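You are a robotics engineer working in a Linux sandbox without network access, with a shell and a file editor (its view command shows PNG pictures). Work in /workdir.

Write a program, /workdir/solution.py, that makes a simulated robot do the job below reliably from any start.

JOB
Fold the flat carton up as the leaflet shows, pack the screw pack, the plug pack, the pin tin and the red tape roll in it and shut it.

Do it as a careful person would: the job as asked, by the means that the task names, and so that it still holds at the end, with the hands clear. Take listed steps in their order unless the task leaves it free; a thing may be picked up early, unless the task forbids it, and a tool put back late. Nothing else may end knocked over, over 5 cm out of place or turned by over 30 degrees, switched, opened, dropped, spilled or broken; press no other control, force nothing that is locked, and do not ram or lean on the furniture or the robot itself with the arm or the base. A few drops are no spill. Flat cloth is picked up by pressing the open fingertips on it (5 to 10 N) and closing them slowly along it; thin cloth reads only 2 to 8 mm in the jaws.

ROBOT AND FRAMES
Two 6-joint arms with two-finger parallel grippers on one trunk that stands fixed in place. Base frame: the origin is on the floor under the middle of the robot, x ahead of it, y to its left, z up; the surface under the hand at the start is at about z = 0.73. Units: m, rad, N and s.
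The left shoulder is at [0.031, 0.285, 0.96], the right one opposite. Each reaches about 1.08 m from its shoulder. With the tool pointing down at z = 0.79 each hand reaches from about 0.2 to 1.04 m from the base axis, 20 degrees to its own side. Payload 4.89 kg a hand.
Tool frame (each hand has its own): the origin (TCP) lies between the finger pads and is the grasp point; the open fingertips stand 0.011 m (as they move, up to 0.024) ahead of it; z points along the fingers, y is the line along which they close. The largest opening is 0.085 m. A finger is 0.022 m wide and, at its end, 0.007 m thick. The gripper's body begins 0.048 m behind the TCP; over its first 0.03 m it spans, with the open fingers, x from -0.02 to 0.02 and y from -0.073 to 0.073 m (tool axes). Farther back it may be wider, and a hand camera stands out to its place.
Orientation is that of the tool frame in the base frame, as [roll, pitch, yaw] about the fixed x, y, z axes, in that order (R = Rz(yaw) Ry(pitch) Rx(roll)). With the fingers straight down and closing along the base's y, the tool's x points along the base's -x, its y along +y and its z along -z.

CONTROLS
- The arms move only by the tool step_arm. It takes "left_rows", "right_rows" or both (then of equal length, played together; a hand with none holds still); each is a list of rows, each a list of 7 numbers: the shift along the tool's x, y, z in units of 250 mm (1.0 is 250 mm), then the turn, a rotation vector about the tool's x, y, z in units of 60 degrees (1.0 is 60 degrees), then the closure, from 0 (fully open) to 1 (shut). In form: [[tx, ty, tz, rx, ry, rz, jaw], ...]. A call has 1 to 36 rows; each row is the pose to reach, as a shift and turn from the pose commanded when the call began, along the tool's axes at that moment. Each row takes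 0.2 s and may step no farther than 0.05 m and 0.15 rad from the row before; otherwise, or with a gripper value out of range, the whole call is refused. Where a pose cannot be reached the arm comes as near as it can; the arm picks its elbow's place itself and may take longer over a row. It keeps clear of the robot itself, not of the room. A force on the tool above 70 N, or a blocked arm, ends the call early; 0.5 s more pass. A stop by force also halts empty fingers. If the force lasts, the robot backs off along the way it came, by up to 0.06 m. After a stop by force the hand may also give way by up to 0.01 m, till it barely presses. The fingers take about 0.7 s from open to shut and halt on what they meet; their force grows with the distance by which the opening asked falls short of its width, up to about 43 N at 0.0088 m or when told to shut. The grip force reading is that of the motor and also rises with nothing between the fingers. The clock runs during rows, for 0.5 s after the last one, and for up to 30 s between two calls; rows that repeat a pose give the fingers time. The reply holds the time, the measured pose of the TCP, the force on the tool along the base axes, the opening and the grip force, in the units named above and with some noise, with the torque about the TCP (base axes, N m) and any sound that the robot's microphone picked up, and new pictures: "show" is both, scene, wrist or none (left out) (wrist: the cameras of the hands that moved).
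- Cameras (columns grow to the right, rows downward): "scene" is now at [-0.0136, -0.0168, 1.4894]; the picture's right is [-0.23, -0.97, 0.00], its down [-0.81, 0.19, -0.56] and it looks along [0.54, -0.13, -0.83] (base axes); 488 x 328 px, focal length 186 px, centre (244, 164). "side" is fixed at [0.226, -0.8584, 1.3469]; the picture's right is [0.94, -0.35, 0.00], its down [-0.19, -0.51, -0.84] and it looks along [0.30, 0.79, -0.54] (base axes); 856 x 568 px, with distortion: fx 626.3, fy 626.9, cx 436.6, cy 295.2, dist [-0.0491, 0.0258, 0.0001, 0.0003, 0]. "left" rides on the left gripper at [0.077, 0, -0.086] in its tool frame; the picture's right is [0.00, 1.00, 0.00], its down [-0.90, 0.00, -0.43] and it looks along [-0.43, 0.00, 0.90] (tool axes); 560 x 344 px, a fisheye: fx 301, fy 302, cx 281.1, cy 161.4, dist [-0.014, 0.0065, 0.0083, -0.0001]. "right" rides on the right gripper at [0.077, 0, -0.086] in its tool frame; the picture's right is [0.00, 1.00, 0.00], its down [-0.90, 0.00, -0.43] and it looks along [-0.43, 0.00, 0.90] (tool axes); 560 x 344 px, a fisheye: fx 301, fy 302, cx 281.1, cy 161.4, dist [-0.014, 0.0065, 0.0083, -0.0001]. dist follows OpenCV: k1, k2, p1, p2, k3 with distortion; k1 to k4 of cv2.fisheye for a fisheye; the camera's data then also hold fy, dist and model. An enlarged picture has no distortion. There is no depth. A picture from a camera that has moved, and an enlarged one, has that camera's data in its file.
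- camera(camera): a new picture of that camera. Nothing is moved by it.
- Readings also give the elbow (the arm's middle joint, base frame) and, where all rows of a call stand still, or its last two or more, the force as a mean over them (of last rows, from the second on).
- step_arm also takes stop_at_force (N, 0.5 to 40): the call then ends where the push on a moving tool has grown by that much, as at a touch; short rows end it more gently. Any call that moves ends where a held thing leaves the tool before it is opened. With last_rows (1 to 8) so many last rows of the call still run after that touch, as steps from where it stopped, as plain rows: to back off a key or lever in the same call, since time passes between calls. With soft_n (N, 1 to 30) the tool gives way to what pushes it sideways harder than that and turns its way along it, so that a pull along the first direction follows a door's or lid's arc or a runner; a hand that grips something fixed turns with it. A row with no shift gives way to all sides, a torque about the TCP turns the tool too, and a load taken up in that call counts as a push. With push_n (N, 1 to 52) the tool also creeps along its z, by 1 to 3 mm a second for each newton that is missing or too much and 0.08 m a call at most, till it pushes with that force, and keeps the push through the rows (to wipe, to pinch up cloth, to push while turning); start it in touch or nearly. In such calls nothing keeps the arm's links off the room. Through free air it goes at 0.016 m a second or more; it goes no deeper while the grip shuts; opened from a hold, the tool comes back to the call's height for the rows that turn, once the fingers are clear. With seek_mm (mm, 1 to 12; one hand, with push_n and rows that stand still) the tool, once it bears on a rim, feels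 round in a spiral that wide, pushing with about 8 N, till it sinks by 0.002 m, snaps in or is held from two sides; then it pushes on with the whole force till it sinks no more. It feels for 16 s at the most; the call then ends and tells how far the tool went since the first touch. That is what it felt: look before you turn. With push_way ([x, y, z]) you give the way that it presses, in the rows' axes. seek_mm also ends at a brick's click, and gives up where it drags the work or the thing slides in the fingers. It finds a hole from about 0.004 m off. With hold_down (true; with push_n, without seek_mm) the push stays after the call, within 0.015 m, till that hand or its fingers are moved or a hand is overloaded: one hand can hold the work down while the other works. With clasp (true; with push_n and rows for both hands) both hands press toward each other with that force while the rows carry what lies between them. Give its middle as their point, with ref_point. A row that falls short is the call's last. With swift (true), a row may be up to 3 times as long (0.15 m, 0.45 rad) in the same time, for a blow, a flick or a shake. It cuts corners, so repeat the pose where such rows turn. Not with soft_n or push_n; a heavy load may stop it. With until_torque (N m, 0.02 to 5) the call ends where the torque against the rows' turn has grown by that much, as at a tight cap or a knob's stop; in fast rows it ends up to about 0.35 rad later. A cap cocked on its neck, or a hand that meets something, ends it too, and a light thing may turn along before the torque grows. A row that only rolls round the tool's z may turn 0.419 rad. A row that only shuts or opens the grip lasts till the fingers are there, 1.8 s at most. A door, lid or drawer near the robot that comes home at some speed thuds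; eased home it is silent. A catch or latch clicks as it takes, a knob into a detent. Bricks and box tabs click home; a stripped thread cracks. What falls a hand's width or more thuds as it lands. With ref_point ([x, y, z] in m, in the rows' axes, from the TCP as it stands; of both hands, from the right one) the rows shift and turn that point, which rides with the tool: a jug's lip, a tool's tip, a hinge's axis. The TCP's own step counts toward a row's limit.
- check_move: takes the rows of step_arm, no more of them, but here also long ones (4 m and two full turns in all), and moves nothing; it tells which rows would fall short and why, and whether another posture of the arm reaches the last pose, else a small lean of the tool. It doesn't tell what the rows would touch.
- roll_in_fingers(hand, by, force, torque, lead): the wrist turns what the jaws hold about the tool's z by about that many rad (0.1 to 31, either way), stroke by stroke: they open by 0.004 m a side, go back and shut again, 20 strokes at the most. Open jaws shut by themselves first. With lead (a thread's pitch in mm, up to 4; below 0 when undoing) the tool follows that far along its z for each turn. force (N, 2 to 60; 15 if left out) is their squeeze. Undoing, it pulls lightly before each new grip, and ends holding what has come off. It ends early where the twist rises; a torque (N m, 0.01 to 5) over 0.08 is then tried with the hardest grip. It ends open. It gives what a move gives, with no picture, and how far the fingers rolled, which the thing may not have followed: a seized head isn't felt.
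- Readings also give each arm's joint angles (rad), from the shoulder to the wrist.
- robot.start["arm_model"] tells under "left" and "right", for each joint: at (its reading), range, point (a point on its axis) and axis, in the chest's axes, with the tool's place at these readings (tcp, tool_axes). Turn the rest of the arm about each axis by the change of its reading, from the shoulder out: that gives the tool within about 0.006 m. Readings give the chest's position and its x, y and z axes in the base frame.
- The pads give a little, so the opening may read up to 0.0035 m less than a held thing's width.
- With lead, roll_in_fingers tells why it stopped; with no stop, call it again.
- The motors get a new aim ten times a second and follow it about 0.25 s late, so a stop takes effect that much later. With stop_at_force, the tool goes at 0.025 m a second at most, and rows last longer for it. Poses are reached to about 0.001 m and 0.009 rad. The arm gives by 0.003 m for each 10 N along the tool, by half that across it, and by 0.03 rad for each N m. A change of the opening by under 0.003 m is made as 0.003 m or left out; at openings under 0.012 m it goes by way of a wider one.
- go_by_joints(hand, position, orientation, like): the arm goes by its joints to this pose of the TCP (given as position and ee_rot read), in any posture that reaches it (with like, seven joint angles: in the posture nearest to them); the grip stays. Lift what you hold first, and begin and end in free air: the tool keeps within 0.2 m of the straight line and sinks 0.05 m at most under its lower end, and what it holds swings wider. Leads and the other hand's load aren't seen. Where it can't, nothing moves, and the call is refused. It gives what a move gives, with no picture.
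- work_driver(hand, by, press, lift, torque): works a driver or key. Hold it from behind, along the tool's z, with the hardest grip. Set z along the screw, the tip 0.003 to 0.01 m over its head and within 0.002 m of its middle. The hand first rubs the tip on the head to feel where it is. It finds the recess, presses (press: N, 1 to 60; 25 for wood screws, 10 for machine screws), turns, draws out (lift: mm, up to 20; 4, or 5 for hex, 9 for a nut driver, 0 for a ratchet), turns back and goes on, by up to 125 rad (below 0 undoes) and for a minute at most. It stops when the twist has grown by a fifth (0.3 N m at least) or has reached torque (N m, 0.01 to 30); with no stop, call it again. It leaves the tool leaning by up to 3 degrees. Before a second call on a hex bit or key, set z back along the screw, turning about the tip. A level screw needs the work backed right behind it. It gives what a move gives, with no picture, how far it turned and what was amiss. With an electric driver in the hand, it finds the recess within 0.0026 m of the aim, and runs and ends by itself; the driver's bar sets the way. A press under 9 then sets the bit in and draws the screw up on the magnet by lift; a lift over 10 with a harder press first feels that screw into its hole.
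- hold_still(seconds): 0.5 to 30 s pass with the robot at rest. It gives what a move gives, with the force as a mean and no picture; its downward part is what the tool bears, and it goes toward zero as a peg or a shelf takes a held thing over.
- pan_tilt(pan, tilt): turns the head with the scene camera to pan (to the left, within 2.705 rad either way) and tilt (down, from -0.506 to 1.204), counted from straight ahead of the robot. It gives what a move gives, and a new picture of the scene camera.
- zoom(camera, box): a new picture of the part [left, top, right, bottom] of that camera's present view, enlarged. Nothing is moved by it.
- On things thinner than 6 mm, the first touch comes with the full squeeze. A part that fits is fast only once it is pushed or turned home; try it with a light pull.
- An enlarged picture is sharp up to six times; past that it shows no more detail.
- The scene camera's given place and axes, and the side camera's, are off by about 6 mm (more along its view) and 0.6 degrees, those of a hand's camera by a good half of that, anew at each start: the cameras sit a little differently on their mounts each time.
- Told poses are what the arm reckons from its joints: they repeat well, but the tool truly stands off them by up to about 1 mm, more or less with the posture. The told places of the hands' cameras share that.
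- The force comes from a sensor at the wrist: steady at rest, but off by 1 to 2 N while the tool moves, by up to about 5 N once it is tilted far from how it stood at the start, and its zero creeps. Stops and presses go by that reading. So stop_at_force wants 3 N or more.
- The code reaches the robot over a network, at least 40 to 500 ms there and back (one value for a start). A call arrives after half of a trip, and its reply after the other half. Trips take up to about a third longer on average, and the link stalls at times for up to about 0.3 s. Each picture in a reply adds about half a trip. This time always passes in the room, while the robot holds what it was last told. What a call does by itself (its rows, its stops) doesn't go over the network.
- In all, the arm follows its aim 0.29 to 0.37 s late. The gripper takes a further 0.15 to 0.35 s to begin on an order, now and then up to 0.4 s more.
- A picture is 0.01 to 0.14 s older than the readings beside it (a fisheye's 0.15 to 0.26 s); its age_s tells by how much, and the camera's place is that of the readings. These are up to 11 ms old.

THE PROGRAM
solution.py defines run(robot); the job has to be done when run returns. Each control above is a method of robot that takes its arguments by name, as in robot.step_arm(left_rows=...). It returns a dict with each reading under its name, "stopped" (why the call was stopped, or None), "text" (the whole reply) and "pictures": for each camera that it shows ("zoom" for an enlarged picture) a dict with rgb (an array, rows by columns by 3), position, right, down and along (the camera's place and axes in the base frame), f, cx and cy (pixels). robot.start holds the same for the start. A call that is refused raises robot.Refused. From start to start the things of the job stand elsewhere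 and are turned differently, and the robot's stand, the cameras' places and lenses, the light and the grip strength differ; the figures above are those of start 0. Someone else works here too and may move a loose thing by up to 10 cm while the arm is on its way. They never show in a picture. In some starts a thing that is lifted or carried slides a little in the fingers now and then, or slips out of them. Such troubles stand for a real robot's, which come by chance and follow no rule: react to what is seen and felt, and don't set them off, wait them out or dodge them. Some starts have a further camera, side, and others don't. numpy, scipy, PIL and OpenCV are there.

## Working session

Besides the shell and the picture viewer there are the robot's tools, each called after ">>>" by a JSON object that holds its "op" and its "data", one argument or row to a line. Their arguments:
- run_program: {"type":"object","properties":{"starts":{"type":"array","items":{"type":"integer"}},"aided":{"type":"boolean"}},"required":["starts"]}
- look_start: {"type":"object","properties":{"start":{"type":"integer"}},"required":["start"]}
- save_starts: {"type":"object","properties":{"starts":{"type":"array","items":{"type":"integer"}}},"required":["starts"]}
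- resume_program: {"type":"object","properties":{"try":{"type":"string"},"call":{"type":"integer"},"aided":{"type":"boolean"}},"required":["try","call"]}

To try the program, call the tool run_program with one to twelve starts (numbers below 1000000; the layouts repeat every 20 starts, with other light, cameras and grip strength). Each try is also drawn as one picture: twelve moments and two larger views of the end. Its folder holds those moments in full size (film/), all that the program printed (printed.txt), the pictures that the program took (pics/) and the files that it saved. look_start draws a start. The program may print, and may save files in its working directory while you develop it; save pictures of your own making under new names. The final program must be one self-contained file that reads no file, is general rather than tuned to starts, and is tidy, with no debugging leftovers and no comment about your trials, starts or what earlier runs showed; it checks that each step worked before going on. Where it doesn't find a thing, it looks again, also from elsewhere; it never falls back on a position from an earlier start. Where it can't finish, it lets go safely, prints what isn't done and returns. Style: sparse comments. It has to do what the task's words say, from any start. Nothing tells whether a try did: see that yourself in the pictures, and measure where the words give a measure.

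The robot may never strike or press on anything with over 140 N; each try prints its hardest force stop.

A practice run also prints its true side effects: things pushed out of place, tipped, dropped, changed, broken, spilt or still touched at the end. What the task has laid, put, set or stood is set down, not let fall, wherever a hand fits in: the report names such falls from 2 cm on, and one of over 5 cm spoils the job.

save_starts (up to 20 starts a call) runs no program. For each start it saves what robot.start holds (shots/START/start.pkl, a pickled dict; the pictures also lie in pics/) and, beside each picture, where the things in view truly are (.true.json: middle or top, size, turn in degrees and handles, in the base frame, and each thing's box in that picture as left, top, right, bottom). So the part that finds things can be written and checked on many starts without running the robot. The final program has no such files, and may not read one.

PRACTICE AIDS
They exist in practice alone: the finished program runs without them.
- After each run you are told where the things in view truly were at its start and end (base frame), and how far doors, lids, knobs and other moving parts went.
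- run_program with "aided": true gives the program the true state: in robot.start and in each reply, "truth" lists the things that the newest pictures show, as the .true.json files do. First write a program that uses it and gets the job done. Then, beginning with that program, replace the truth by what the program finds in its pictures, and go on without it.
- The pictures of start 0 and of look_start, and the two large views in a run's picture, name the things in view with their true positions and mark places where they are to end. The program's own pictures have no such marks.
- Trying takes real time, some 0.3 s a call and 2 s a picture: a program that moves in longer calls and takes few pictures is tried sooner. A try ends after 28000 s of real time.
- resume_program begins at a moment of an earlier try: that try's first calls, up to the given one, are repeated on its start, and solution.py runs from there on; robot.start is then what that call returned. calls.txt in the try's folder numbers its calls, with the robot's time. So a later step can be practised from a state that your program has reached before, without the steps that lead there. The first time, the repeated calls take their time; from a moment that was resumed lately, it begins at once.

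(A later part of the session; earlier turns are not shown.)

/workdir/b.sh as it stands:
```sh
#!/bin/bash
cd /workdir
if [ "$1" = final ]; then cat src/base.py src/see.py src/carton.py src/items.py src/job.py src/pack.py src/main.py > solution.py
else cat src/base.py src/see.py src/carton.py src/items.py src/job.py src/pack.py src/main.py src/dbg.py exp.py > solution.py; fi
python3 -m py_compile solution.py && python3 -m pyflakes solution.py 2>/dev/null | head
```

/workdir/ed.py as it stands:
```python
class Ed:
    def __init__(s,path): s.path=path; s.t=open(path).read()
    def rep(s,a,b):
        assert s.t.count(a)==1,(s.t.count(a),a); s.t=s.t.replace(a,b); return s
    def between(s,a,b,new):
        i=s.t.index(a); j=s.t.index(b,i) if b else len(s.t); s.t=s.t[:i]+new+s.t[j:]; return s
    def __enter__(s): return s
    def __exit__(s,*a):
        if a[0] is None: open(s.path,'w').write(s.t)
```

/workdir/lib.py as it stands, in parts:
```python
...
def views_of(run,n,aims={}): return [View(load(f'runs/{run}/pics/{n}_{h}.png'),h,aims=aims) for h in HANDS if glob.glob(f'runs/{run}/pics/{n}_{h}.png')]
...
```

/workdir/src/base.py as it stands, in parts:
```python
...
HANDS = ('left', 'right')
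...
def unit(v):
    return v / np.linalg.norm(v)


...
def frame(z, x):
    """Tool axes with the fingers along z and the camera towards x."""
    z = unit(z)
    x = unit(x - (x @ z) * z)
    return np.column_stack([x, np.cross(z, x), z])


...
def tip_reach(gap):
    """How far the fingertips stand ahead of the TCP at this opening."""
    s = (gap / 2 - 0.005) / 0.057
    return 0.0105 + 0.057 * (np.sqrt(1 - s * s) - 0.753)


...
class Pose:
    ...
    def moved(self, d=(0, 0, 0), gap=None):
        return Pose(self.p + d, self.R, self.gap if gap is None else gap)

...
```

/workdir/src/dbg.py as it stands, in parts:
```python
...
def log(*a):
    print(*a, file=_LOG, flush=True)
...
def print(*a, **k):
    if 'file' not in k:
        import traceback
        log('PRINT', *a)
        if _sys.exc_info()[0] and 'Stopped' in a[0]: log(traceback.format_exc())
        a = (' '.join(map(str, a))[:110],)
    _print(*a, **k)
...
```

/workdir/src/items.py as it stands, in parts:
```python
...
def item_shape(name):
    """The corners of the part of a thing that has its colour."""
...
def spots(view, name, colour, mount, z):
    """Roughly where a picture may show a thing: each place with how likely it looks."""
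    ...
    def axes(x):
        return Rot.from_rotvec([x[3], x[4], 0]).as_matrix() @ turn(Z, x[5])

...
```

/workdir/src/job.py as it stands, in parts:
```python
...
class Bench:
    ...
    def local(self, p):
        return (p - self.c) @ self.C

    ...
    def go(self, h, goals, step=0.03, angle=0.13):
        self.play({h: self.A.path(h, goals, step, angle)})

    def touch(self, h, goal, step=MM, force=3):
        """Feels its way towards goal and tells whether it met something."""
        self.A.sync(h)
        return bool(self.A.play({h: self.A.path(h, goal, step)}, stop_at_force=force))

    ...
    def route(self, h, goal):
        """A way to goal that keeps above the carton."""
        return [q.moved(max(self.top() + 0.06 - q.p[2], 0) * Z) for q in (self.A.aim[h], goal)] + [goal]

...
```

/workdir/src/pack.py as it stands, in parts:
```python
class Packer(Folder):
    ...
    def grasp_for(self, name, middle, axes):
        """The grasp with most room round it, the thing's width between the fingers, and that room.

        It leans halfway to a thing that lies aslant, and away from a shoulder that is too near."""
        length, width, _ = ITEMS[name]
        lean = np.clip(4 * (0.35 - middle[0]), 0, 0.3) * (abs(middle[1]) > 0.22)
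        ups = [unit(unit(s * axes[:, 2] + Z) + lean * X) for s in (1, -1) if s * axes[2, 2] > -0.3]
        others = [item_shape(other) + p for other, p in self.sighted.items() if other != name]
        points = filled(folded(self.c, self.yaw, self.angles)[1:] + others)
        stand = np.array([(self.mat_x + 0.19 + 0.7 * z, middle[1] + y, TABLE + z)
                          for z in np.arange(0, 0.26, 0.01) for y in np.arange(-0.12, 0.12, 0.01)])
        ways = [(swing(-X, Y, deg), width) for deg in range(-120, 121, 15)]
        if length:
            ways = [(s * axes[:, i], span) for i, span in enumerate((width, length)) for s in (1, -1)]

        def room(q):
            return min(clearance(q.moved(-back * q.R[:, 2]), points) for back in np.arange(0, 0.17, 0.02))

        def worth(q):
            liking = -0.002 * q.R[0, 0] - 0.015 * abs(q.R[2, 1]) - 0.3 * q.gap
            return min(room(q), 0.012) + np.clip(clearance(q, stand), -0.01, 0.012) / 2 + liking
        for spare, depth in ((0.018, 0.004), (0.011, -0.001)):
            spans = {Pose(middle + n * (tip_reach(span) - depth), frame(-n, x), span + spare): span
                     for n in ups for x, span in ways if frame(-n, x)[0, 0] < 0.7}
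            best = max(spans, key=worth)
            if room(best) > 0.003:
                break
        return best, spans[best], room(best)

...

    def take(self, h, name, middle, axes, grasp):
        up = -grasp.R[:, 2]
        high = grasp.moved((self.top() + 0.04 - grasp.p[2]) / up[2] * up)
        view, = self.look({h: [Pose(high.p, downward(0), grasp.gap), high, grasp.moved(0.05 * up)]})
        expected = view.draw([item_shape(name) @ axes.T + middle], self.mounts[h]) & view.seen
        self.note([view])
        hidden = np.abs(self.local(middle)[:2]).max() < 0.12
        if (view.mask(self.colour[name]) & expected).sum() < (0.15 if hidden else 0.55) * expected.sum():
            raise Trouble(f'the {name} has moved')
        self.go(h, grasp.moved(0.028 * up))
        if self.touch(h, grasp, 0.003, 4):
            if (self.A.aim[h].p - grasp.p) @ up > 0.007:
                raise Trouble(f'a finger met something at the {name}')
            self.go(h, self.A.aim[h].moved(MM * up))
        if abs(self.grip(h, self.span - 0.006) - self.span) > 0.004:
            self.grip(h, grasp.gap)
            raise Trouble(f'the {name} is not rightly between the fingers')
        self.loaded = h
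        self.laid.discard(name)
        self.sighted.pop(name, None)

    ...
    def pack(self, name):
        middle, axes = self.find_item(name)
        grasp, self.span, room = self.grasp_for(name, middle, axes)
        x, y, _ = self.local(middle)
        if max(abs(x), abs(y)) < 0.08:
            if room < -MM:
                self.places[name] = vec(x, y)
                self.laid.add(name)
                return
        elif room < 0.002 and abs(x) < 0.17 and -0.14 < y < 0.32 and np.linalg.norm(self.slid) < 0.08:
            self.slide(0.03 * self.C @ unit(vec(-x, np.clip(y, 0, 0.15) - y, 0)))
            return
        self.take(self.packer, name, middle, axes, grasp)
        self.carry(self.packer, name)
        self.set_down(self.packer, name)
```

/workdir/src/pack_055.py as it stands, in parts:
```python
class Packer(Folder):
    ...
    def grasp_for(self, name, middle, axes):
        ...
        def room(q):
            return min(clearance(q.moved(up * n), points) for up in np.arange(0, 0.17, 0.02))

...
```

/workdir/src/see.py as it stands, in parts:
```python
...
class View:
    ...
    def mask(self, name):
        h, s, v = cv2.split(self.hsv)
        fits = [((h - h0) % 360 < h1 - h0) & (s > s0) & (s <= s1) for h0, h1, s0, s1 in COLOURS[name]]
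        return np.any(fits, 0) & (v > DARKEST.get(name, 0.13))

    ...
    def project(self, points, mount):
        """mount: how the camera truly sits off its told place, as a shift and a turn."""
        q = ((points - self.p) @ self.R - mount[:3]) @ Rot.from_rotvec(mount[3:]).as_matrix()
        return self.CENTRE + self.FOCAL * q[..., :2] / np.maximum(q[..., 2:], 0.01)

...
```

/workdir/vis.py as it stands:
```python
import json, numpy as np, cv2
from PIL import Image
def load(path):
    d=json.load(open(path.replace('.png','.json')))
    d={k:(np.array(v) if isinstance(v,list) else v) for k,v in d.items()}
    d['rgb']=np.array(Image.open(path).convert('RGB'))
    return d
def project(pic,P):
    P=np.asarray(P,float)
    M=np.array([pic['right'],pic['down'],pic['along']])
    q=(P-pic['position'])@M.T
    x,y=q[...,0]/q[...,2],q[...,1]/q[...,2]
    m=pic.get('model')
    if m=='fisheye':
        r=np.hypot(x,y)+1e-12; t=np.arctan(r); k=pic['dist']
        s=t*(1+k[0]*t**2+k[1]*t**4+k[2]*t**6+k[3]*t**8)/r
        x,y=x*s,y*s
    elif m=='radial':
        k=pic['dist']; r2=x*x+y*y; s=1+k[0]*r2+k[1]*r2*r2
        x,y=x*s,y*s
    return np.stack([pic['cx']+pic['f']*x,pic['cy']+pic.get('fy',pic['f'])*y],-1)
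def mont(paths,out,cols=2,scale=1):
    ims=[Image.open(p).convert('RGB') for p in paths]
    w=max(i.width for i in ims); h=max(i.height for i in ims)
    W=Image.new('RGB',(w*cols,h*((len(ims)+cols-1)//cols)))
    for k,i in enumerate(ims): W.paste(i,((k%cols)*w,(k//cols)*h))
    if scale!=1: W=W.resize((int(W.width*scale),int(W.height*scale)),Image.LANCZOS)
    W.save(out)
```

>>> {"op": "resume_program", "data": {
  "try": "055_start102",
  "call": 167,
  "aided": true
}}

```text
start 102: the program ran to its end; ended at 923 s after 191 calls; force stops 0; side effects: plug pack was let fall 3 cm into its place; picture: runs/059_start102/film.png
truly, at the start (base frame, m): flat carton middle [0.423, -0.034, 0.743], turned -14.0 degrees; screw pack middle [0.49, 0.412, 0.752], turned 10.0 degrees; flat carton inside top [0.424, -0.033, 0.745], turned -14.0 degrees; plug pack middle [0.37, 0.332, 0.752], turned 11.0 degrees; pin tin middle [0.424, -0.284, 0.751], turned -162.0 degrees; red tape roll middle [0.579, -0.179, 0.751], turned 10.0 degrees; flat carton right front ear middle [0.505, -0.164, 0.743], turned to -0.0 degrees (shut 90.0, open 0.0); flat carton right side middle [0.531, -0.062, 0.743], turned to 0.0 degrees (shut 90.0, open 0.0); flat carton front wall middle [0.397, -0.135, 0.743], turned to -0.0 degrees (shut 90.0, open 0.0); flat carton wall top middle [0.39, -0.163, 0.743], turned to -0.0 degrees (shut 90.0, open 0.0); flat carton inner wall middle [0.383, -0.19, 0.743], turned to 0.0 degrees (shut 90.0, open 0.0); flat carton right back ear middle [0.557, 0.038, 0.743], turned to 0.0 degrees (shut 90.0, open 0.0); flat carton board middle [0.451, 0.017, 0.736], turned -89.0 degrees; flat carton lid flap middle [0.498, 0.254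, 0.743], turned to 0.0 degrees (shut 90.0, open 0.0); flat carton left front ear middle [0.289, -0.108, 0.743], turned to -0.0 degrees (shut 90.0, open 0.0); flat carton back wall middle [0.449, 0.067, 0.743], turned to -0.0 degrees (shut 90.0, open 0.0)
truly, at the end (base frame, m): flat carton middle [0.421, -0.026, 0.743], turned -10.0 degrees; screw pack middle [0.379, -0.047, 0.755], turned -99.0 degrees; flat carton inside top [0.421, -0.024, 0.745], turned -10.0 degrees; plug pack middle [0.431, -0.075, 0.774], turned 90.0 degrees; pin tin middle [0.51, -0.291, 0.751], turned -163.0 degrees; red tape roll middle [0.579, -0.179, 0.751], turned 10.0 degrees; flat carton lid flap middle [0.462, 0.213, 0.875], turned to 53.2 degrees (shut 90.0, open 0.0); flat carton left lid wing middle [0.372, 0.159, 0.828], turned to 98.1 degrees (shut 90.0, open 0.0); flat carton lid middle [0.452, 0.155, 0.811], turned to 9.3 degrees (shut 90.0, open 0.0); flat carton right lid wing middle [0.528, 0.133, 0.828], turned to 98.6 degrees (shut 90.0, open 0.0); flat carton wall top middle [0.408, -0.101, 0.793], turned to 90.8 degrees (shut 90.0, open 0.0); flat carton back wall middle [0.438, 0.074, 0.755], turned to 27.3 degrees (shut 90.0, open 0.0); flat carton right front ear middle [0.464, -0.11, 0.768], turned to 89.6 degrees (shut 90.0, open 0.0); flat carton front wall middle [0.407, -0.104, 0.769], turned to 89.4 degrees (shut 90.0, open 0.0); flat carton left back ear middle [0.376, 0.057, 0.768], turned to 93.1 degrees (shut 90.0, open 0.0); flat carton inner wall middle [0.409, -0.097, 0.769], turned to 88.4 degrees (shut 90.0, open 0.0)
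truly, parts that move: flat carton right front ear turns from 90 (shut) to 0 (open) degrees: -0 at the start, -0 to 89.6 on the way, 89.6 at the end; flat carton right side turns from 90 (shut) to 0 (open) degrees: 0 at the start, 0 to 91.1 on the way, 91.1 at the end; flat carton front wall turns from 90 (shut) to 0 (open) degrees: -0 at the start, -0 to 89.4 on the way, 89.4 at the end; flat carton wall top turns from 90 (shut) to 0 (open) degrees: -0 at the start, -0 to 90.8 on the way, 90.8 at the end; flat carton inner wall turns from 90 (shut) to 0 (open) degrees: 0 at the start, 0 to 88.4 on the way, 88.4 at the end; flat carton right back ear turns from 90 (shut) to 0 (open) degrees: 0 at the start, 0 to 94.7 on the way, 94.5 at the end; flat carton lid flap turns from 90 (shut) to 0 (open) degrees: 0 at the start, 0 to 53.2 on the way, 53.2 at the end; flat carton left front ear turns from 90 (shut) to 0 (open) degrees: -0 at the start, -0 to 89.6 on the way, 89.6 at the end
Trying again: the plug pack slipped
Trying again: the plug pack slipped
Trying again: out of reach, approached as far as the arm can: row 1 (row 1: the arm would meet the other arm; 
Trying again: the plug pack slipped
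Trying again: out of reach, approached as far as the arm can: row 1 (row 1: the arm would meet the other arm; 
Trying again: out of reach, approached as far as the arm can: row 1 (row 1: the arm would meet the other arm; 
Trying again: out of reach, approached as far as the arm can: row 1 (row 1: the arm would meet the other arm; 
Trying again: out of reach, approached as far as the arm can: row 1 (row 1: the arm would meet the other arm; 
Stopped it did not work in several tries
```

```bash
cd /workdir && grep -h "DROPPED\|ITEM\|GRASP\|PRINT\|out of reach\|END\|slide:" runs/059_start102/log.txt | uniq | cut -c1-140 | head -50
```

```text
   ITEM screw pack left [0.49  0.411 0.752] tilt 1 share 0.32 (array([0.4, 1. , 0.3]), 0)
   GRASP room=82 yaw=-10 gap=58
   ITEM plug pack left [0.368 0.331 0.758] tilt 21 share 0.37 (array([ 2.2, -0.1, -6. ]), 0)
   GRASP room=32 yaw=-12 gap=60
DROPPED plug pack scre=[-37, -27, 12],0 plug=[18, -55, 31],90 pin =[147, -229, 8],0 red =[186, -103, 8],0
PRINT Trying again: the plug pack slipped
   ITEM plug pack right [ 0.431 -0.097  0.773] tilt 78 share 0.71 (array([-3. ,  5.6,  1.2]), 90)
   GRASP room=11 yaw=11 gap=76
PRINT Trying again: the plug pack slipped
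   ITEM plug pack right [ 0.433 -0.088  0.773] tilt 87 share 0.70 (array([-3.6,  2.2,  1.3]), 90)
   GRASP room=2 yaw=-66 gap=53
#222 t=656 look:580<take:1097 | F tip=[18.6, 97.8, 176.5] F=[1, 0, -4] gap=53.2 ERR=159mm,2d CLEAR=-10 STOP out of reach, approached as far 
#222 t=656 look:580<take:1097 | F tip=[18.6, 97.8, 176.5] F=[1, 0, -4] gap=53.2 ERR=159mm,2d CLEAR=-19 STOP out of reach, approached as far 
#234 t=670 take:1103<pack:1191 | F tip=[18.6, 97.8, 176.5] F=[1, -1, -4] gap=53.2 ERR=181mm,2d CLEAR=-9 STOP out of reach, approached as far
PRINT Trying again: out of reach, approached as far as the arm can: row 1 (row 1: the arm would meet the other arm; short by 0.026 m and 0.0
   ITEM plug pack right [ 0.432 -0.092  0.771] tilt 77 share 0.70 (array([-3.3,  5.5,  3. ]), 90)
   GRASP room=10 yaw=9 gap=76
PRINT Trying again: the plug pack slipped
   ITEM plug pack right [ 0.434 -0.077  0.773] tilt 87 share 0.60 (array([-3.1,  2.4,  1.2]), 90)
   GRASP room=3 yaw=-70 gap=53
#259 t=748 look:580<take:1097 | F tip=[15.2, 110.6, 177.7] F=[1, 0, -4] gap=52.8 ERR=164mm,12d CLEAR=-25 STOP out of reach, approached as fa
#259 t=748 look:580<take:1097 | F tip=[15.2, 110.6, 177.7] F=[1, 0, -4] gap=52.8 ERR=164mm,12d CLEAR=-32 STOP out of reach, approached as fa
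#259 t=748 look:580<take:1097 | F tip=[15.2, 110.6, 177.7] F=[1, 0, -4] gap=52.8 ERR=164mm,12d CLEAR=-34 STOP out of reach, approached as fa
#259 t=748 look:580<take:1097 | F tip=[15.2, 110.6, 177.7] F=[1, 0, -4] gap=52.8 ERR=164mm,12d CLEAR=-40 STOP out of reach, approached as fa
#271 t=761 take:1103<pack:1191 | F tip=[14.5, 108.4, 175.7] F=[1, -1, -4] gap=52.8 ERR=183mm,12d CLEAR=-8 STOP out of reach, approached as f
PRINT Trying again: out of reach, approached as far as the arm can: row 1 (row 1: the arm would meet the other arm; short by 0.026 m and 0.0
   ITEM plug pack right [ 0.434 -0.077  0.773] tilt 86 share 0.48 (array([-3. ,  2.5,  1.3]), 90)
   GRASP room=3 yaw=-70 gap=53
#286 t=798 look:580<take:1097 | F tip=[15.1, 112.2, 178.5] F=[1, 0, -4] gap=53.2 ERR=166mm,13d CLEAR=-27 STOP out of reach, approached as fa
#286 t=798 look:580<take:1097 | F tip=[15.1, 112.2, 178.5] F=[1, 0, -4] gap=53.2 ERR=166mm,13d CLEAR=-33 STOP out of reach, approached as fa
#286 t=798 look:580<take:1097 | F tip=[15.1, 112.2, 178.5] F=[1, 0, -4] gap=53.2 ERR=166mm,13d CLEAR=-35 STOP out of reach, approached as fa
#286 t=798 look:580<take:1097 | F tip=[15.1, 112.2, 178.5] F=[1, 0, -4] gap=53.2 ERR=166mm,13d CLEAR=-42 STOP out of reach, approached as fa
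#298 t=812 take:1103<pack:1191 | F tip=[14.9, 112.2, 177.6] F=[1, 0, -4] gap=53.2 ERR=188mm,13d CLEAR=-8 STOP out of reach, approached as fa
PRINT Trying again: out of reach, approached as far as the arm can: row 1 (row 1: the arm would meet the other arm; short by 0.027 m and 0.0
   ITEM plug pack right [ 0.434 -0.077  0.773] tilt 87 share 0.67 (array([-3.2,  2.3,  1. ]), 90)
   GRASP room=3 yaw=-69 gap=53
#313 t=848 look:580<take:1097 | F tip=[15.7, 112.2, 179.9] F=[0, -1, -4] gap=53.6 ERR=167mm,11d CLEAR=-24 STOP out of reach, approached as f
#313 t=848 look:580<take:1097 | F tip=[15.7, 112.2, 179.9] F=[0, -1, -4] gap=53.6 ERR=167mm,11d CLEAR=-30 STOP out of reach, approached as f
#313 t=848 look:580<take:1097 | F tip=[15.7, 112.2, 179.9] F=[0, -1, -4] gap=53.6 ERR=167mm,11d CLEAR=-31 STOP out of reach, approached as f
#313 t=848 look:580<take:1097 | F tip=[15.7, 112.2, 179.9] F=[0, -1, -4] gap=53.6 ERR=167mm,11d CLEAR=-39 STOP out of reach, approached as f
#325 t=862 take:1103<pack:1191 | F tip=[16.6, 107.0, 175.4] F=[1, 0, -4] gap=53.6 ERR=182mm,11d CLEAR=-8 STOP out of reach, approached as fa
#325 t=862 take:1103<pack:1191 | F tip=[16.6, 107.0, 175.4] F=[1, 0, -4] gap=53.6 ERR=182mm,11d CLEAR=-9 STOP out of reach, approached as fa
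PRINT Trying again: out of reach, approached as far as the arm can: row 1 (row 1: the arm would meet the other arm; short by 0.025 m and 0.0
   ITEM plug pack right [ 0.434 -0.077  0.773] tilt 87 share 0.75 (array([-3.2,  2.2,  1.1]), 90)
   GRASP room=3 yaw=-68 gap=53
#340 t=900 look:580<take:1097 | F tip=[19.7, 112.7, 179.7] F=[0, -1, -4] gap=53.6 ERR=167mm,8d CLEAR=-19 STOP out of reach, approached as fa
#340 t=900 look:580<take:1097 | F tip=[19.7, 112.7, 179.7] F=[0, -1, -4] gap=53.6 ERR=167mm,8d CLEAR=-33 STOP out of reach, approached as fa
#352 t=914 take:1103<pack:1191 | F tip=[19.9, 110.4, 178.9] F=[1, -1, -4] gap=53.6 ERR=187mm,8d CLEAR=-9 STOP out of reach, approached as fa
PRINT Trying again: out of reach, approached as far as the arm can: row 1 (row 1: the arm would meet the other arm; short by 0.026 m and 0.0
PRINT Stopped it did not work in several tries
```

```bash
cd /workdir && python3 - <<'EOF'
from ed import Ed
with Ed('src/pack.py') as e:
    e.between("        lean = np.clip(4 * (0.35","        others = ","""        slant = axes[:, 2] * np.sign(axes[2, 2]) * (1, 1, 0)
        away = np.clip(4 * (0.35 - middle[0]), 0, 0.3) * (abs(middle[1]) > 0.22)
        n = unit(Z + 0.27 * slant / max(np.linalg.norm(slant), 0.5) + away * X)
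""")
    e.rep("q.moved(-back * q.R[:, 2]), points) for back in","q.moved(up * n), points) for up in")
    e.rep("for n in ups for x, span in ways if frame(-n, x)[0, 0] < 0.7}","for x, span in ways if x[0] < 0.7}")
    e.rep("It leans halfway to a thing that lies aslant,","It leans a little to a thing that lies aslant,")
    e.rep("""    def take(self, h, name""",'''    def topple(self, h, name, middle, axes):
        """Lays over a thing that stands on edge: the fingertips draw its top away from the box's wall."""
        outside = np.abs(self.local(middle)[:2]).max() > 0.08
        d = unit(axes[:, 2] * (1, 1, 0))
        d *= np.sign(d @ (middle - self.c)) * (1 if outside else -1)
        corners = item_shape(name) @ axes.T + middle
        top = corners[corners[:, 2] > corners[:, 2].max() - 0.01].mean(0)
        on_top = Pose(top + tip_reach(0) * Z, frame(-Z, -X), 0)
        self.go(h, self.route(h, on_top.moved(0.03 * Z)))
        if self.touch(h, on_top.moved(-0.01 * Z), 0.003):
            self.go(h, self.A.aim[h].moved(0.035 * d), 0.004)
        self.go(h, self.A.aim[h].moved(0.06 * Z))

    def take(self, h, name''')
    e.rep("""        grasp, self.span, room =""","""        if abs(axes[2, 2]) < 0.55:
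            return self.topple(self.packer, name, middle, axes)
        grasp, self.span, room =""")
EOF
sed "s/DROPS/{'plug pack': (20, -70, 75), 'pin tin': (-90, 30, 80), 'red tape roll': (40, 95, 100)}/" body_drop.txt | python3 res.py 055_start102 167; bash b.sh
```

```text
t 472 pic 206
['166 469.8 s step_arm\n', '167 472.3 s step_arm\n', '168 476.8 s step_arm\n']
```

>>> {"op": "resume_program", "data": {
  "try": "055_start102",
  "call": 167,
  "aided": true
}}

```text
start 102: the program ran to its end; ended at 1238 s after 230 calls; force stops 0; side effects: fx pins was dropped, not set down; pin tin was let fall 6 cm into its place; picture: runs/060_start102/film.png
truly, at the start (base frame, m): flat carton middle [0.423, -0.034, 0.743], turned -14.0 degrees; screw pack middle [0.49, 0.412, 0.752], turned 10.0 degrees; flat carton inside top [0.424, -0.033, 0.745], turned -14.0 degrees; plug pack middle [0.37, 0.332, 0.752], turned 11.0 degrees; pin tin middle [0.424, -0.284, 0.751], turned -162.0 degrees; red tape roll middle [0.579, -0.179, 0.751], turned 10.0 degrees; flat carton right front ear middle [0.505, -0.164, 0.743], turned to -0.0 degrees (shut 90.0, open 0.0); flat carton right side middle [0.531, -0.062, 0.743], turned to 0.0 degrees (shut 90.0, open 0.0); flat carton front wall middle [0.397, -0.135, 0.743], turned to -0.0 degrees (shut 90.0, open 0.0); flat carton wall top middle [0.39, -0.163, 0.743], turned to -0.0 degrees (shut 90.0, open 0.0); flat carton inner wall middle [0.383, -0.19, 0.743], turned to 0.0 degrees (shut 90.0, open 0.0); flat carton right back ear middle [0.557, 0.038, 0.743], turned to 0.0 degrees (shut 90.0, open 0.0); flat carton board middle [0.451, 0.017, 0.736], turned -89.0 degrees; flat carton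 lid flap middle [0.498, 0.254, 0.743], turned to 0.0 degrees (shut 90.0, open 0.0); flat carton left front ear middle [0.289, -0.108, 0.743], turned to -0.0 degrees (shut 90.0, open 0.0); flat carton back wall middle [0.449, 0.067, 0.743], turned to -0.0 degrees (shut 90.0, open 0.0)
truly, at the end (base frame, m): flat carton middle [0.426, -0.034, 0.743], turned -15.0 degrees; screw pack middle [0.383, -0.052, 0.755], turned -104.0 degrees; flat carton inside top [0.427, -0.032, 0.745], turned -15.0 degrees; plug pack middle [0.47, -0.014, 0.755], turned 165.0 degrees; pin tin middle [0.299, 0.028, 0.751], turned -116.0 degrees; red tape roll middle [0.579, -0.179, 0.751], turned 10.0 degrees; flat carton lid flap middle [0.486, 0.198, 0.879], turned to 53.2 degrees (shut 90.0, open 0.0); flat carton left lid wing middle [0.393, 0.153, 0.83], turned to 98.1 degrees (shut 90.0, open 0.0); flat carton lid middle [0.472, 0.142, 0.813], turned to 10.2 degrees (shut 90.0, open 0.0); flat carton right lid wing middle [0.546, 0.113, 0.83], turned to 98.7 degrees (shut 90.0, open 0.0); flat carton wall top middle [0.407, -0.107, 0.793], turned to 90.7 degrees (shut 90.0, open 0.0); flat carton back wall middle [0.452, 0.065, 0.755], turned to 28.1 degrees (shut 90.0, open 0.0); flat carton left back ear middle [0.388, 0.053, 0.768], turned to 93.3 degrees (shut 90.0, open 0.0); flat carton front wall middle [0.406, -0.11, 0.769], turned to 89.4 degrees (shut 90.0, open 0.0); flat carton inner wall middle [0.408, -0.103, 0.769], turned to 88.5 degrees (shut 90.0, open 0.0); flat carton right back ear middle [0.501, 0.023, 0.768], turned to 94.7 degrees (shut 90.0, open 0.0)
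truly, parts that move: flat carton right front ear turns from 90 (shut) to 0 (open) degrees: -0 at the start, -0 to 89.6 on the way, 89.6 at the end; flat carton right side turns from 90 (shut) to 0 (open) degrees: 0 at the start, 0 to 91.1 on the way, 91 at the end; flat carton front wall turns from 90 (shut) to 0 (open) degrees: -0 at the start, -0 to 89.4 on the way, 89.4 at the end; flat carton wall top turns from 90 (shut) to 0 (open) degrees: -0 at the start, -0 to 90.8 on the way, 90.7 at the end; flat carton inner wall turns from 90 (shut) to 0 (open) degrees: 0 at the start, 0 to 88.5 on the way, 88.5 at the end; flat carton right back ear turns from 90 (shut) to 0 (open) degrees: 0 at the start, 0 to 94.7 on the way, 94.7 at the end; flat carton lid flap turns from 90 (shut) to 0 (open) degrees: 0 at the start, 0 to 53.2 on the way, 53.2 at the end; flat carton left front ear turns from 90 (shut) to 0 (open) degrees: -0 at the start, -0 to 89.6 on the way, 89.6 at the end
Trying again: the plug pack slipped
Trying again: the pin tin slipped
Stopped it did not work in several tries
```

```bash
cd /workdir && cat > dg.sh <<'EOF'
#!/bin/bash
grep -h "DROPPED\|ITEM\|GRASP\|PRINT\|out of reach\|END\|slide:\|topple" runs/$1*/log.txt | awk '{k=$1 $2 $3; if(k!=p) print; p=k}' | cut -c1-${2:-130} | head -${3:-36}
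EOF
bash dg.sh 060
```

```text
   ITEM screw pack left [0.489 0.411 0.752] tilt 2 share 0.38 (array([0.6, 1. , 0.1]), 0)
   GRASP room=80 yaw=-10 gap=58
   ITEM plug pack left [0.369 0.332 0.757] tilt 3 share 0.34 (array([ 1.2, -0.5, -4.6]), 0)
   GRASP room=49 yaw=-11 gap=60
DROPPED plug pack scre=[-37, -28, 12],0 plug=[18, -56, 31],90 pin =[146, -229, 8],0 red =[186, -103, 8],0
PRINT Trying again: the plug pack slipped
   ITEM plug pack right [ 0.431 -0.098  0.771] tilt 78 share 0.74 (array([-3. ,  5.8,  2.6]), 90)
#202 t=600 topple:1103<pack:1196 | F tip=[19.7, -54.6, 86.3] F=[0, 0, 0] gap=0.0
#203 t=603 touch:540<topple:1104 | F tip=[19.4, -54.5, 59.4] F=[0, -1, 0] gap=0.0 ERR=13mm,0d STOP stopped in row 12 (right hand):
#204 t=606 topple:1105<pack:1196 | F tip=[21.0, -19.6, 59.2] F=[1, 0, 0] gap=0.0
#205 t=607 topple:1106<pack:1196 | F tip=[20.8, -19.9, 119.4] F=[0, 0, 0] gap=0.0
   ITEM plug pack right [ 0.431 -0.095  0.773] tilt 88 share 0.70 (array([-3.3,  2.9,  1.1]), 90)
#210 t=629 topple:1103<pack:1196 | F tip=[18.1, -57.6, 88.0] F=[0, 0, 0] gap=0.0
#211 t=632 touch:540<topple:1104 | F tip=[18.7, -57.2, 59.4] F=[0, 0, 0] gap=0.0 ERR=11mm,0d STOP stopped in row 12 (right hand): 
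#212 t=635 topple:1105<pack:1196 | F tip=[17.3, -23.0, 59.7] F=[0, 0, 0] gap=0.0
#213 t=636 topple:1106<pack:1196 | F tip=[17.5, -22.6, 119.4] F=[0, 0, 1] gap=0.0
   ITEM plug pack right [ 0.439 -0.053  0.755] tilt 9 share 0.14 (array([-1.7,  0.2,  0.1]), 180)
   GRASP room=4 yaw=12 gap=69
   ITEM pin tin right [ 0.51  -0.29   0.753] tilt 2 share 1.00 (array([-0.4, -0.5, -1.7]), 0)
   GRASP room=68 yaw=0 gap=66
DROPPED pin tin scre=[-38, -29, 12],0 plug=[37, 29, 12],180 pin =[-106, 27, 23],88 red =[183, -104, 8],0
PRINT Trying again: the pin tin slipped
   ITEM pin tin left [0.333 0.018 0.758] tilt 86 share 0.76 (array([-2.3,  0.6,  8.4]), 88)
#340 t=1072 topple:1103<pack:1196 | B tip=[-107.8, 26.6, 65.7] F=[0, 0, 0] gap=0.0
#341 t=1075 touch:540<topple:1104 | B tip=[-108.3, 27.5, 45.8] F=[0, 0, -1] gap=0.0 ERR=20mm,0d STOP stopped in row 9 (left hand):
#342 t=1077 topple:1105<pack:1196 | B tip=[-143.4, 27.6, 45.9] F=[0, 0, 0] gap=0.0
#343 t=1078 topple:1106<pack:1196 | B tip=[-143.4, 27.5, 105.6] F=[1, 0, 0] gap=0.0
   ITEM pin tin left [0.333 0.019 0.758] tilt 86 share 0.82 (array([-1.9,  1.1,  6.9]), 88)
#348 t=1097 topple:1103<pack:1196 | B tip=[-107.3, 27.2, 65.9] F=[0, 0, 0] gap=0.0
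#349 t=1100 touch:540<topple:1104 | B tip=[-107.7, 27.2, 45.8] F=[1, 0, -1] gap=0.0 ERR=20mm,0d STOP stopped in row 9 (left hand):
#350 t=1102 topple:1105<pack:1196 | B tip=[-142.7, 27.4, 45.8] F=[0, 0, 0] gap=0.0
#351 t=1104 topple:1106<pack:1196 | B tip=[-142.8, 27.5, 106.1] F=[1, 0, 0] gap=0.0
   ITEM pin tin left [0.333 0.019 0.757] tilt 86 share 0.82 (array([-2.1,  0.9,  7.8]), 88)
#356 t=1122 topple:1103<pack:1196 | B tip=[-108.0, 28.5, 64.9] F=[0, -1, 0] gap=0.0
#357 t=1125 touch:540<topple:1104 | B tip=[-108.3, 28.2, 45.7] F=[1, 0, -1] gap=0.0 ERR=21mm,0d STOP stopped in row 9 (left hand):
#358 t=1127 topple:1105<pack:1196 | B tip=[-143.0, 28.8, 45.6] F=[1, 0, 0] gap=0.0
```

```bash
cd /workdir && python3 - <<'EOF'
from ed import Ed
with Ed('src/pack.py') as e:
    e.rep("self.go(h, self.A.aim[h].moved(0.035 * d), 0.004)","self.go(h, [self.A.aim[h].moved(k * d - 0.003 * Z) for k in (0, 0.035)], 0.004)")
EOF
grep -h "examine:\|look_out" runs/060_start102/log.txt | grep look: | sed -n '10,70p' | awk '{print $1,$3,$6,$7,$8}' | cut -c1-60 | awk 'NR%2' | tr '\n' ';' | sed 's/look:[0-9]*<//g' | cut -c1-1500
sed "s/DROPS/{'plug pack': (20, -70, 75), 'pin tin': (-90, 30, 80), 'red tape roll': (40, 95, 100)}/" body_drop.txt | python3 res.py 055_start102 167; bash b.sh
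```

```text
#217 examine:1034 tip=[21.1, -17.5, 182.2];#231 examine:1034 tip=[145.4, -236.1, 183.3];#245 examine:1034 tip=[62.7, -76.5, 182.2];#248 examine:1034 tip=[59.5, 78.6, 182.5];#251 examine:1034 tip=[44.4, -86.2, 182.2];#254 examine:1034 tip=[58.2, 67.5, 181.5];#257 examine:1034 tip=[44.7, -83.6, 182.5];#260 examine:1034 tip=[59.4, 86.8, 182.4];#262 look_out:591 tip=[189.6, 392.7, 307.4];#265 examine:1034 tip=[52.1, -91.6, 182.8];#268 examine:1034 tip=[62.3, 80.0, 183.0];#271 examine:1034 tip=[45.6, -83.7, 182.2];#274 examine:1034 tip=[-55.6, 63.0, 180.6];#276 look_out:591 tip=[246.9, 252.4, 307.0];#279 examine:1034 tip=[46.0, -87.5, 182.6];#282 examine:1034 tip=[49.5, 79.5, 182.7];#285 examine:1034 tip=[58.4, 48.9, 181.6];#288 examine:1034 tip=[52.9, -83.7, 183.0];#290 look_out:591 tip=[69.3, 226.9, 307.4];#293 examine:1034 tip=[-105.6, 720.1, 181.9];#296 examine:1034 tip=[150.4, 201.4, 182.2];#299 examine:1034 tip=[-104.2, 761.3, 182.7];#302 examine:1034 tip=[152.4, 239.8, 182.4];#305 examine:1034 tip=[-102.4, 770.7, 181.1];#308 examine:1034 tip=[152.6, 244.7, 181.9];#310 look_out:591 tip=[-70.2, 367.8, 307.5];#313 examine:1034 tip=[-99.9, 11.1, 182.5];#316 examine:1034 tip=[-153.7, 535.9, 182.3];#319 examine:1034 tip=[-81.7, -31.6, 183.0];#322 examine:1034 tip=[136.5, 43.8, 182.7];#325 examine:1034 tip=[-87.8, -163.3, 183.2];
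t 472 pic 206
['166 469.8 s step_arm\n', '167 472.3 s step_arm\n', '168 476.8 s step_arm\n']
```

>>> {"op": "resume_program", "data": {
  "try": "055_start102",
  "call": 167,
  "aided": true
}}

```text
start 102: the program ran to its end; ended at 3147 s after 776 calls; force stops 0; side effects: fx pins was dropped, not set down; pin tin was let fall 6 cm into its place; picture: runs/061_start102/film.png
truly, at the start (base frame, m): flat carton middle [0.423, -0.034, 0.743], turned -14.0 degrees; screw pack middle [0.49, 0.412, 0.752], turned 10.0 degrees; flat carton inside top [0.424, -0.033, 0.745], turned -14.0 degrees; plug pack middle [0.37, 0.332, 0.752], turned 11.0 degrees; pin tin middle [0.424, -0.284, 0.751], turned -162.0 degrees; red tape roll middle [0.579, -0.179, 0.751], turned 10.0 degrees; flat carton right front ear middle [0.505, -0.164, 0.743], turned to -0.0 degrees (shut 90.0, open 0.0); flat carton right side middle [0.531, -0.062, 0.743], turned to 0.0 degrees (shut 90.0, open 0.0); flat carton front wall middle [0.397, -0.135, 0.743], turned to -0.0 degrees (shut 90.0, open 0.0); flat carton wall top middle [0.39, -0.163, 0.743], turned to -0.0 degrees (shut 90.0, open 0.0); flat carton inner wall middle [0.383, -0.19, 0.743], turned to 0.0 degrees (shut 90.0, open 0.0); flat carton right back ear middle [0.557, 0.038, 0.743], turned to 0.0 degrees (shut 90.0, open 0.0); flat carton board middle [0.451, 0.017, 0.736], turned -89.0 degrees; flat carton lid flap middle [0.498, 0.254, 0.743], turned to 0.0 degrees (shut 90.0, open 0.0); flat carton left front ear middle [0.289, -0.108, 0.743], turned to -0.0 degrees (shut 90.0, open 0.0); flat carton back wall middle [0.449, 0.067, 0.743], turned to -0.0 degrees (shut 90.0, open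 0.0)
truly, at the end (base frame, m): flat carton middle [0.427, -0.034, 0.743], turned -15.0 degrees; screw pack middle [0.384, -0.052, 0.755], turned -104.0 degrees; flat carton inside top [0.427, -0.032, 0.745], turned -15.0 degrees; plug pack middle [0.471, -0.013, 0.755], turned 166.0 degrees; pin tin middle [0.309, 0.025, 0.751], turned -113.0 degrees; red tape roll middle [0.579, -0.179, 0.751], turned 10.0 degrees; flat carton lid flap middle [0.488, 0.197, 0.879], turned to 53.2 degrees (shut 90.0, open 0.0); flat carton left lid wing middle [0.394, 0.153, 0.83], turned to 98.1 degrees (shut 90.0, open 0.0); flat carton lid middle [0.473, 0.142, 0.813], turned to 10.1 degrees (shut 90.0, open 0.0); flat carton right lid wing middle [0.547, 0.113, 0.83], turned to 98.7 degrees (shut 90.0, open 0.0); flat carton wall top middle [0.407, -0.107, 0.793], turned to 90.7 degrees (shut 90.0, open 0.0); flat carton back wall middle [0.452, 0.064, 0.755], turned to 28.1 degrees (shut 90.0, open 0.0); flat carton left back ear middle [0.389, 0.053, 0.768], turned to 93.3 degrees (shut 90.0, open 0.0); flat carton front wall middle [0.406, -0.11, 0.769], turned to 89.4 degrees (shut 90.0, open 0.0); flat carton inner wall middle [0.408, -0.103, 0.769], turned to 88.4 degrees (shut 90.0, open 0.0); flat carton right back ear middle [0.502, 0.023, 0.768], turned to 94.7 degrees (shut 90.0, open 0.0)
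truly, parts that move: flat carton right front ear turns from 90 (shut) to 0 (open) degrees: -0 at the start, -0 to 89.6 on the way, 89.6 at the end; flat carton right side turns from 90 (shut) to 0 (open) degrees: 0 at the start, 0 to 91.1 on the way, 91.1 at the end; flat carton front wall turns from 90 (shut) to 0 (open) degrees: -0 at the start, -0 to 89.4 on the way, 89.4 at the end; flat carton wall top turns from 90 (shut) to 0 (open) degrees: -0 at the start, -0 to 90.8 on the way, 90.7 at the end; flat carton inner wall turns from 90 (shut) to 0 (open) degrees: 0 at the start, 0 to 88.4 on the way, 88.4 at the end; flat carton right back ear turns from 90 (shut) to 0 (open) degrees: 0 at the start, 0 to 94.7 on the way, 94.7 at the end; flat carton lid flap turns from 90 (shut) to 0 (open) degrees: 0 at the start, 0 to 53.2 on the way, 53.2 at the end; flat carton left front ear turns from 90 (shut) to 0 (open) degrees: -0 at the start, -0 to 89.6 on the way, 89.6 at the end
Trying again: the plug pack slipped
Trying again: the pin tin slipped
Trying again: the pin tin was not found
Trying again: the pin tin was not found
Trying again: the pin tin was not found
Stopped it did not work in several tries
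```

```bash
cd /workdir && bash dg.sh 061 130 60 | grep -v "topple"
```

```text
   ITEM screw pack left [0.489 0.411 0.752] tilt 1 share 0.40 (array([0.5, 1. , 0.3]), 0)
   GRASP room=81 yaw=-10 gap=58
   ITEM plug pack left [0.369 0.332 0.757] tilt 3 share 0.39 (array([ 1. , -0.6, -5.1]), 0)
   GRASP room=52 yaw=-11 gap=60
DROPPED plug pack scre=[-36, -28, 12],0 plug=[20, -57, 31],90 pin =[147, -229, 8],0 red =[186, -103, 8],0
PRINT Trying again: the plug pack slipped
   ITEM plug pack right [ 0.432 -0.099  0.772] tilt 79 share 0.74 (array([-3. ,  5.4,  2.4]), 90)
   ITEM plug pack right [ 0.44  -0.057  0.754] tilt 7 share 0.16 (array([-1.4,  0.6,  1.3]), 180)
   GRASP room=5 yaw=14 gap=69
   ITEM pin tin right [ 0.51  -0.291  0.753] tilt 2 share 1.00 (array([-0.4, -0.4, -1.6]), 0)
   GRASP room=68 yaw=0 gap=66
DROPPED pin tin scre=[-37, -29, 12],0 plug=[37, 31, 12],180 pin =[-99, 30, 23],88 red =[183, -103, 8],0
PRINT Trying again: the pin tin slipped
   ITEM pin tin right [ 0.391 -0.054  0.765] tilt 103 share 0.20 (array([-52.4,  74. ,   0.9]), 88)
   ITEM pin tin right [ 0.391 -0.054  0.765] tilt 102 share 0.17 (array([-52.5,  73.9,   1. ]), 88)
   ITEM pin tin right [ 0.391 -0.054  0.765] tilt 103 share 0.22 (array([-52.1,  73.8,   1. ]), 88)
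   ITEM pin tin left [0.339 0.019 0.765] tilt 87 share 0.74 (array([-0.3,  1.1,  0.6]), 88)
PRINT Trying again: the pin tin was not found
PRINT Stopped it did not work in several tries
END true-est=(0.6,-0.0,-0.4) fr=89 to=91 in=88 ba=28 li=10 fl=53 s+=91 fe+=90 be+=95 w+=99 s-=91 fe-=90 be-=93 w-=98 scre=[-36, -2
```

```bash
cd /workdir && grep -n "topple\|PRINT" runs/061_start102/log.txt | tail -12 | cut -c1-120; awk '/topple:1106/{n++} n>=5' runs/061_start102/log.txt | grep "look:" | head -130 | awk '{print $1,$3,$6,$7}' | sed 's/look:[0-9]*<//g; s/:[0-9]*//; s/tip=//; s/\.[0-9]//g' | awk 'NR%2' | tr '\n' ';' | cut -c1-1900; ls runs/061_start102/pics | wc -l;  ls runs/061_start102/pics | head -12
```

```text
202:#349 t=1102 topple:1106<pack:1196 | F tip=[-39.3, -29.4, 91.1] F=[1, 0, 0] gap=0.0
262:#407 t=1307 topple:1103<pack:1196 | F tip=[-41.2, -30.3, 71.2] F=[0, 0, 0] gap=0.0
263:#408 t=1311 touch:540<topple:1104 | F tip=[-41.0, -29.6, 30.2] F=[0, 0, 0] gap=0.0
264:#409 t=1312 topple:1106<pack:1196 | F tip=[-40.8, -29.1, 90.4] F=[1, 0, 0] gap=0.0
368:#511 t=1672 topple:1103<pack:1196 | B tip=[-103.8, 28.2, 72.0] F=[1, -1, 0] gap=0.0
369:#512 t=1676 touch:540<topple:1104 | B tip=[-104.1, 29.0, 45.8] F=[0, -1, 0] gap=0.0 ERR=13mm,0d STOP stopped in row 
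370:#513 t=1678 topple:1105<pack:1196 | B tip=[-139.1, 29.4, 42.6] F=[1, -1, -1] gap=0.0
371:#514 t=1680 topple:1106<pack:1196 | B tip=[-139.2, 29.6, 103.4] F=[0, -1, 0] gap=0.0
521:PRINT Trying again: the pin tin was not found
674:PRINT Trying again: the pin tin was not found
800:PRINT Trying again: the pin tin was not found
803:PRINT Stopped it did not work in several tries
#515 look_over [-28, -1,;#518 examine [-97, 29,;#521 examine [71, -77,;#524 examine [58, 79,;#527 examine [35, -85,;#530 examine [63, 90,;#533 examine [44, -85,;#535 look_out [190, 393,;#538 examine [44, -91,;#541 examine [63, 92,;#544 examine [44, -86,;#547 examine [68, -86,;#550 examine [61, 80,;#553 examine [44, -85,;#555 look_out [246, 253,;#558 examine [42, -85,;#561 examine [61, 88,;#564 examine [42, -86,;#567 examine [-57, 54,;#569 look_out [67, 228,;#572 examine [-109, 724,;#575 examine [144, 206,;#578 examine [-113, 755,;#581 examine [148, 237,;#584 examine [-112, 766,;#587 examine [149, 250,;#589 look_out [-72, 367,;#592 examine [-36, -19,;#595 examine [182, 58,;#598 examine [137, 325,;#601 examine [-119, 811,;#604 examine [140, 292,;#607 examine [-113, 798,;#609 look_out [46, 541,;#612 examine [-46, -13,;#615 examine [-59, 554,;#618 examine [199, 44,;#621 examine [283, -184,;#624 examine [36, -85,;#627 examine [63, 95,;#630 examine [42, -86,;#632 look_out [188, 394,;#635 examine [51, -92,;#638 examine [61, 88,;#641 examine [43, -85,;#644 examine [65, -90,;#647 examine [63, 80,;#650 examine [44, -85,;#652 look_out [245, 254,;#655 examine [50, -85,;#658 examine [62, 92,;#661 examine [-58, 54,;#663 look_over [-28, -0,;#666 examine [36, -83,;#669 examine [64, 86,;#672 examine [43, -86,;#674 look_out [189, 395,;#677 examine [51, -92,;#680 examine [58, 79,;#683 examine [45, -85,;#686 examine [69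, -86,;#689 examine [61, 80,;#692 examine [44, -85,;#694 look_out [246, 253,;#697 examine [52, -86,;
1180
1000_right.json
1000_right.png
1001_right.json
1001_right.png
1003_left.json
1003_left.png
1004_left.json
1004_left.png
1006_right.json
1006_right.png
1007_right.json
1007_right.png
```

```bash
cd /workdir && cat > t13.py <<'EOF'
import sys
from lib import *
import lib
run=sys.argv[1]
S=pickle.load(open(f'runs/{run}/states.pkl','rb')); st=S[max(S)][0]; lib.BRINK[0]=st['mat_x']-0.14
nums=sorted({int(f.split('/')[-1].split('_')[0]) for h in HANDS for f in glob.glob(f'runs/{run}/pics/*_{h}.png')})
L=open(f'runs/{run}/log.txt').read().splitlines()
looks=[int(l.split()[0][1:]) for l in L if l.startswith('#') and ' look:' in l]
pic=dict(zip(looks[::-1],nums[::-1]))
ims=[]
for c in sys.argv[2:]:
    for v in views_of(run,'%03d'%pic[int(c)]):
        im=(v.rgb*255).astype(np.uint8); m=np.zeros_like(im); m[...,2]=v.mask('bare metal')*255; m[...,1]=v.mask('bare metal')*255; m[...,0]=v.mask('pin tin')*255
        for col in ('pin tin','bare metal'):
            for w,p in spots(v,'pin tin',col,st['mounts'][v.hand],0.7515):
                print(c,v.hand,col,round(w,2),np.round((p-st['c'])@st['C']*1000)[:2])
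                cv2.circle(m,tuple(map(int,v.project(p,st['mounts'][v.hand]))),6,(255,255,0),2)
        ims.append(cv2.resize(np.hstack([im,m]),None,fx=.7,fy=.7))
cv2.imwrite('pics/m.png',np.vstack(ims)[...,::-1])
EOF
python3 t13.py 061_start102 515 569
```

```text
515 left bare metal 0.23 [332. 304.]
515 left bare metal 0.08 [ 98. 149.]
515 left bare metal 0.14 [  97. -149.]
569 left pin tin 0.08 [58. 68.]
569 left pin tin 0.12 [ 36. -84.]
569 left pin tin 0.08 [-106.  166.]
569 left pin tin 0.09 [-60.  69.]
569 left pin tin 0.06 [-89.  16.]
569 left pin tin 0.17 [-102. -340.]
569 left bare metal 0.12 [-110.  724.]
569 left bare metal 0.28 [-151. -362.]
569 right pin tin 0.08 [54. 78.]
569 right pin tin 0.15 [ -60. -459.]
569 right pin tin 0.2 [ -49. -540.]
569 right bare metal 0.18 [ 517. -324.]
569 right bare metal 0.32 [355. 264.]
```

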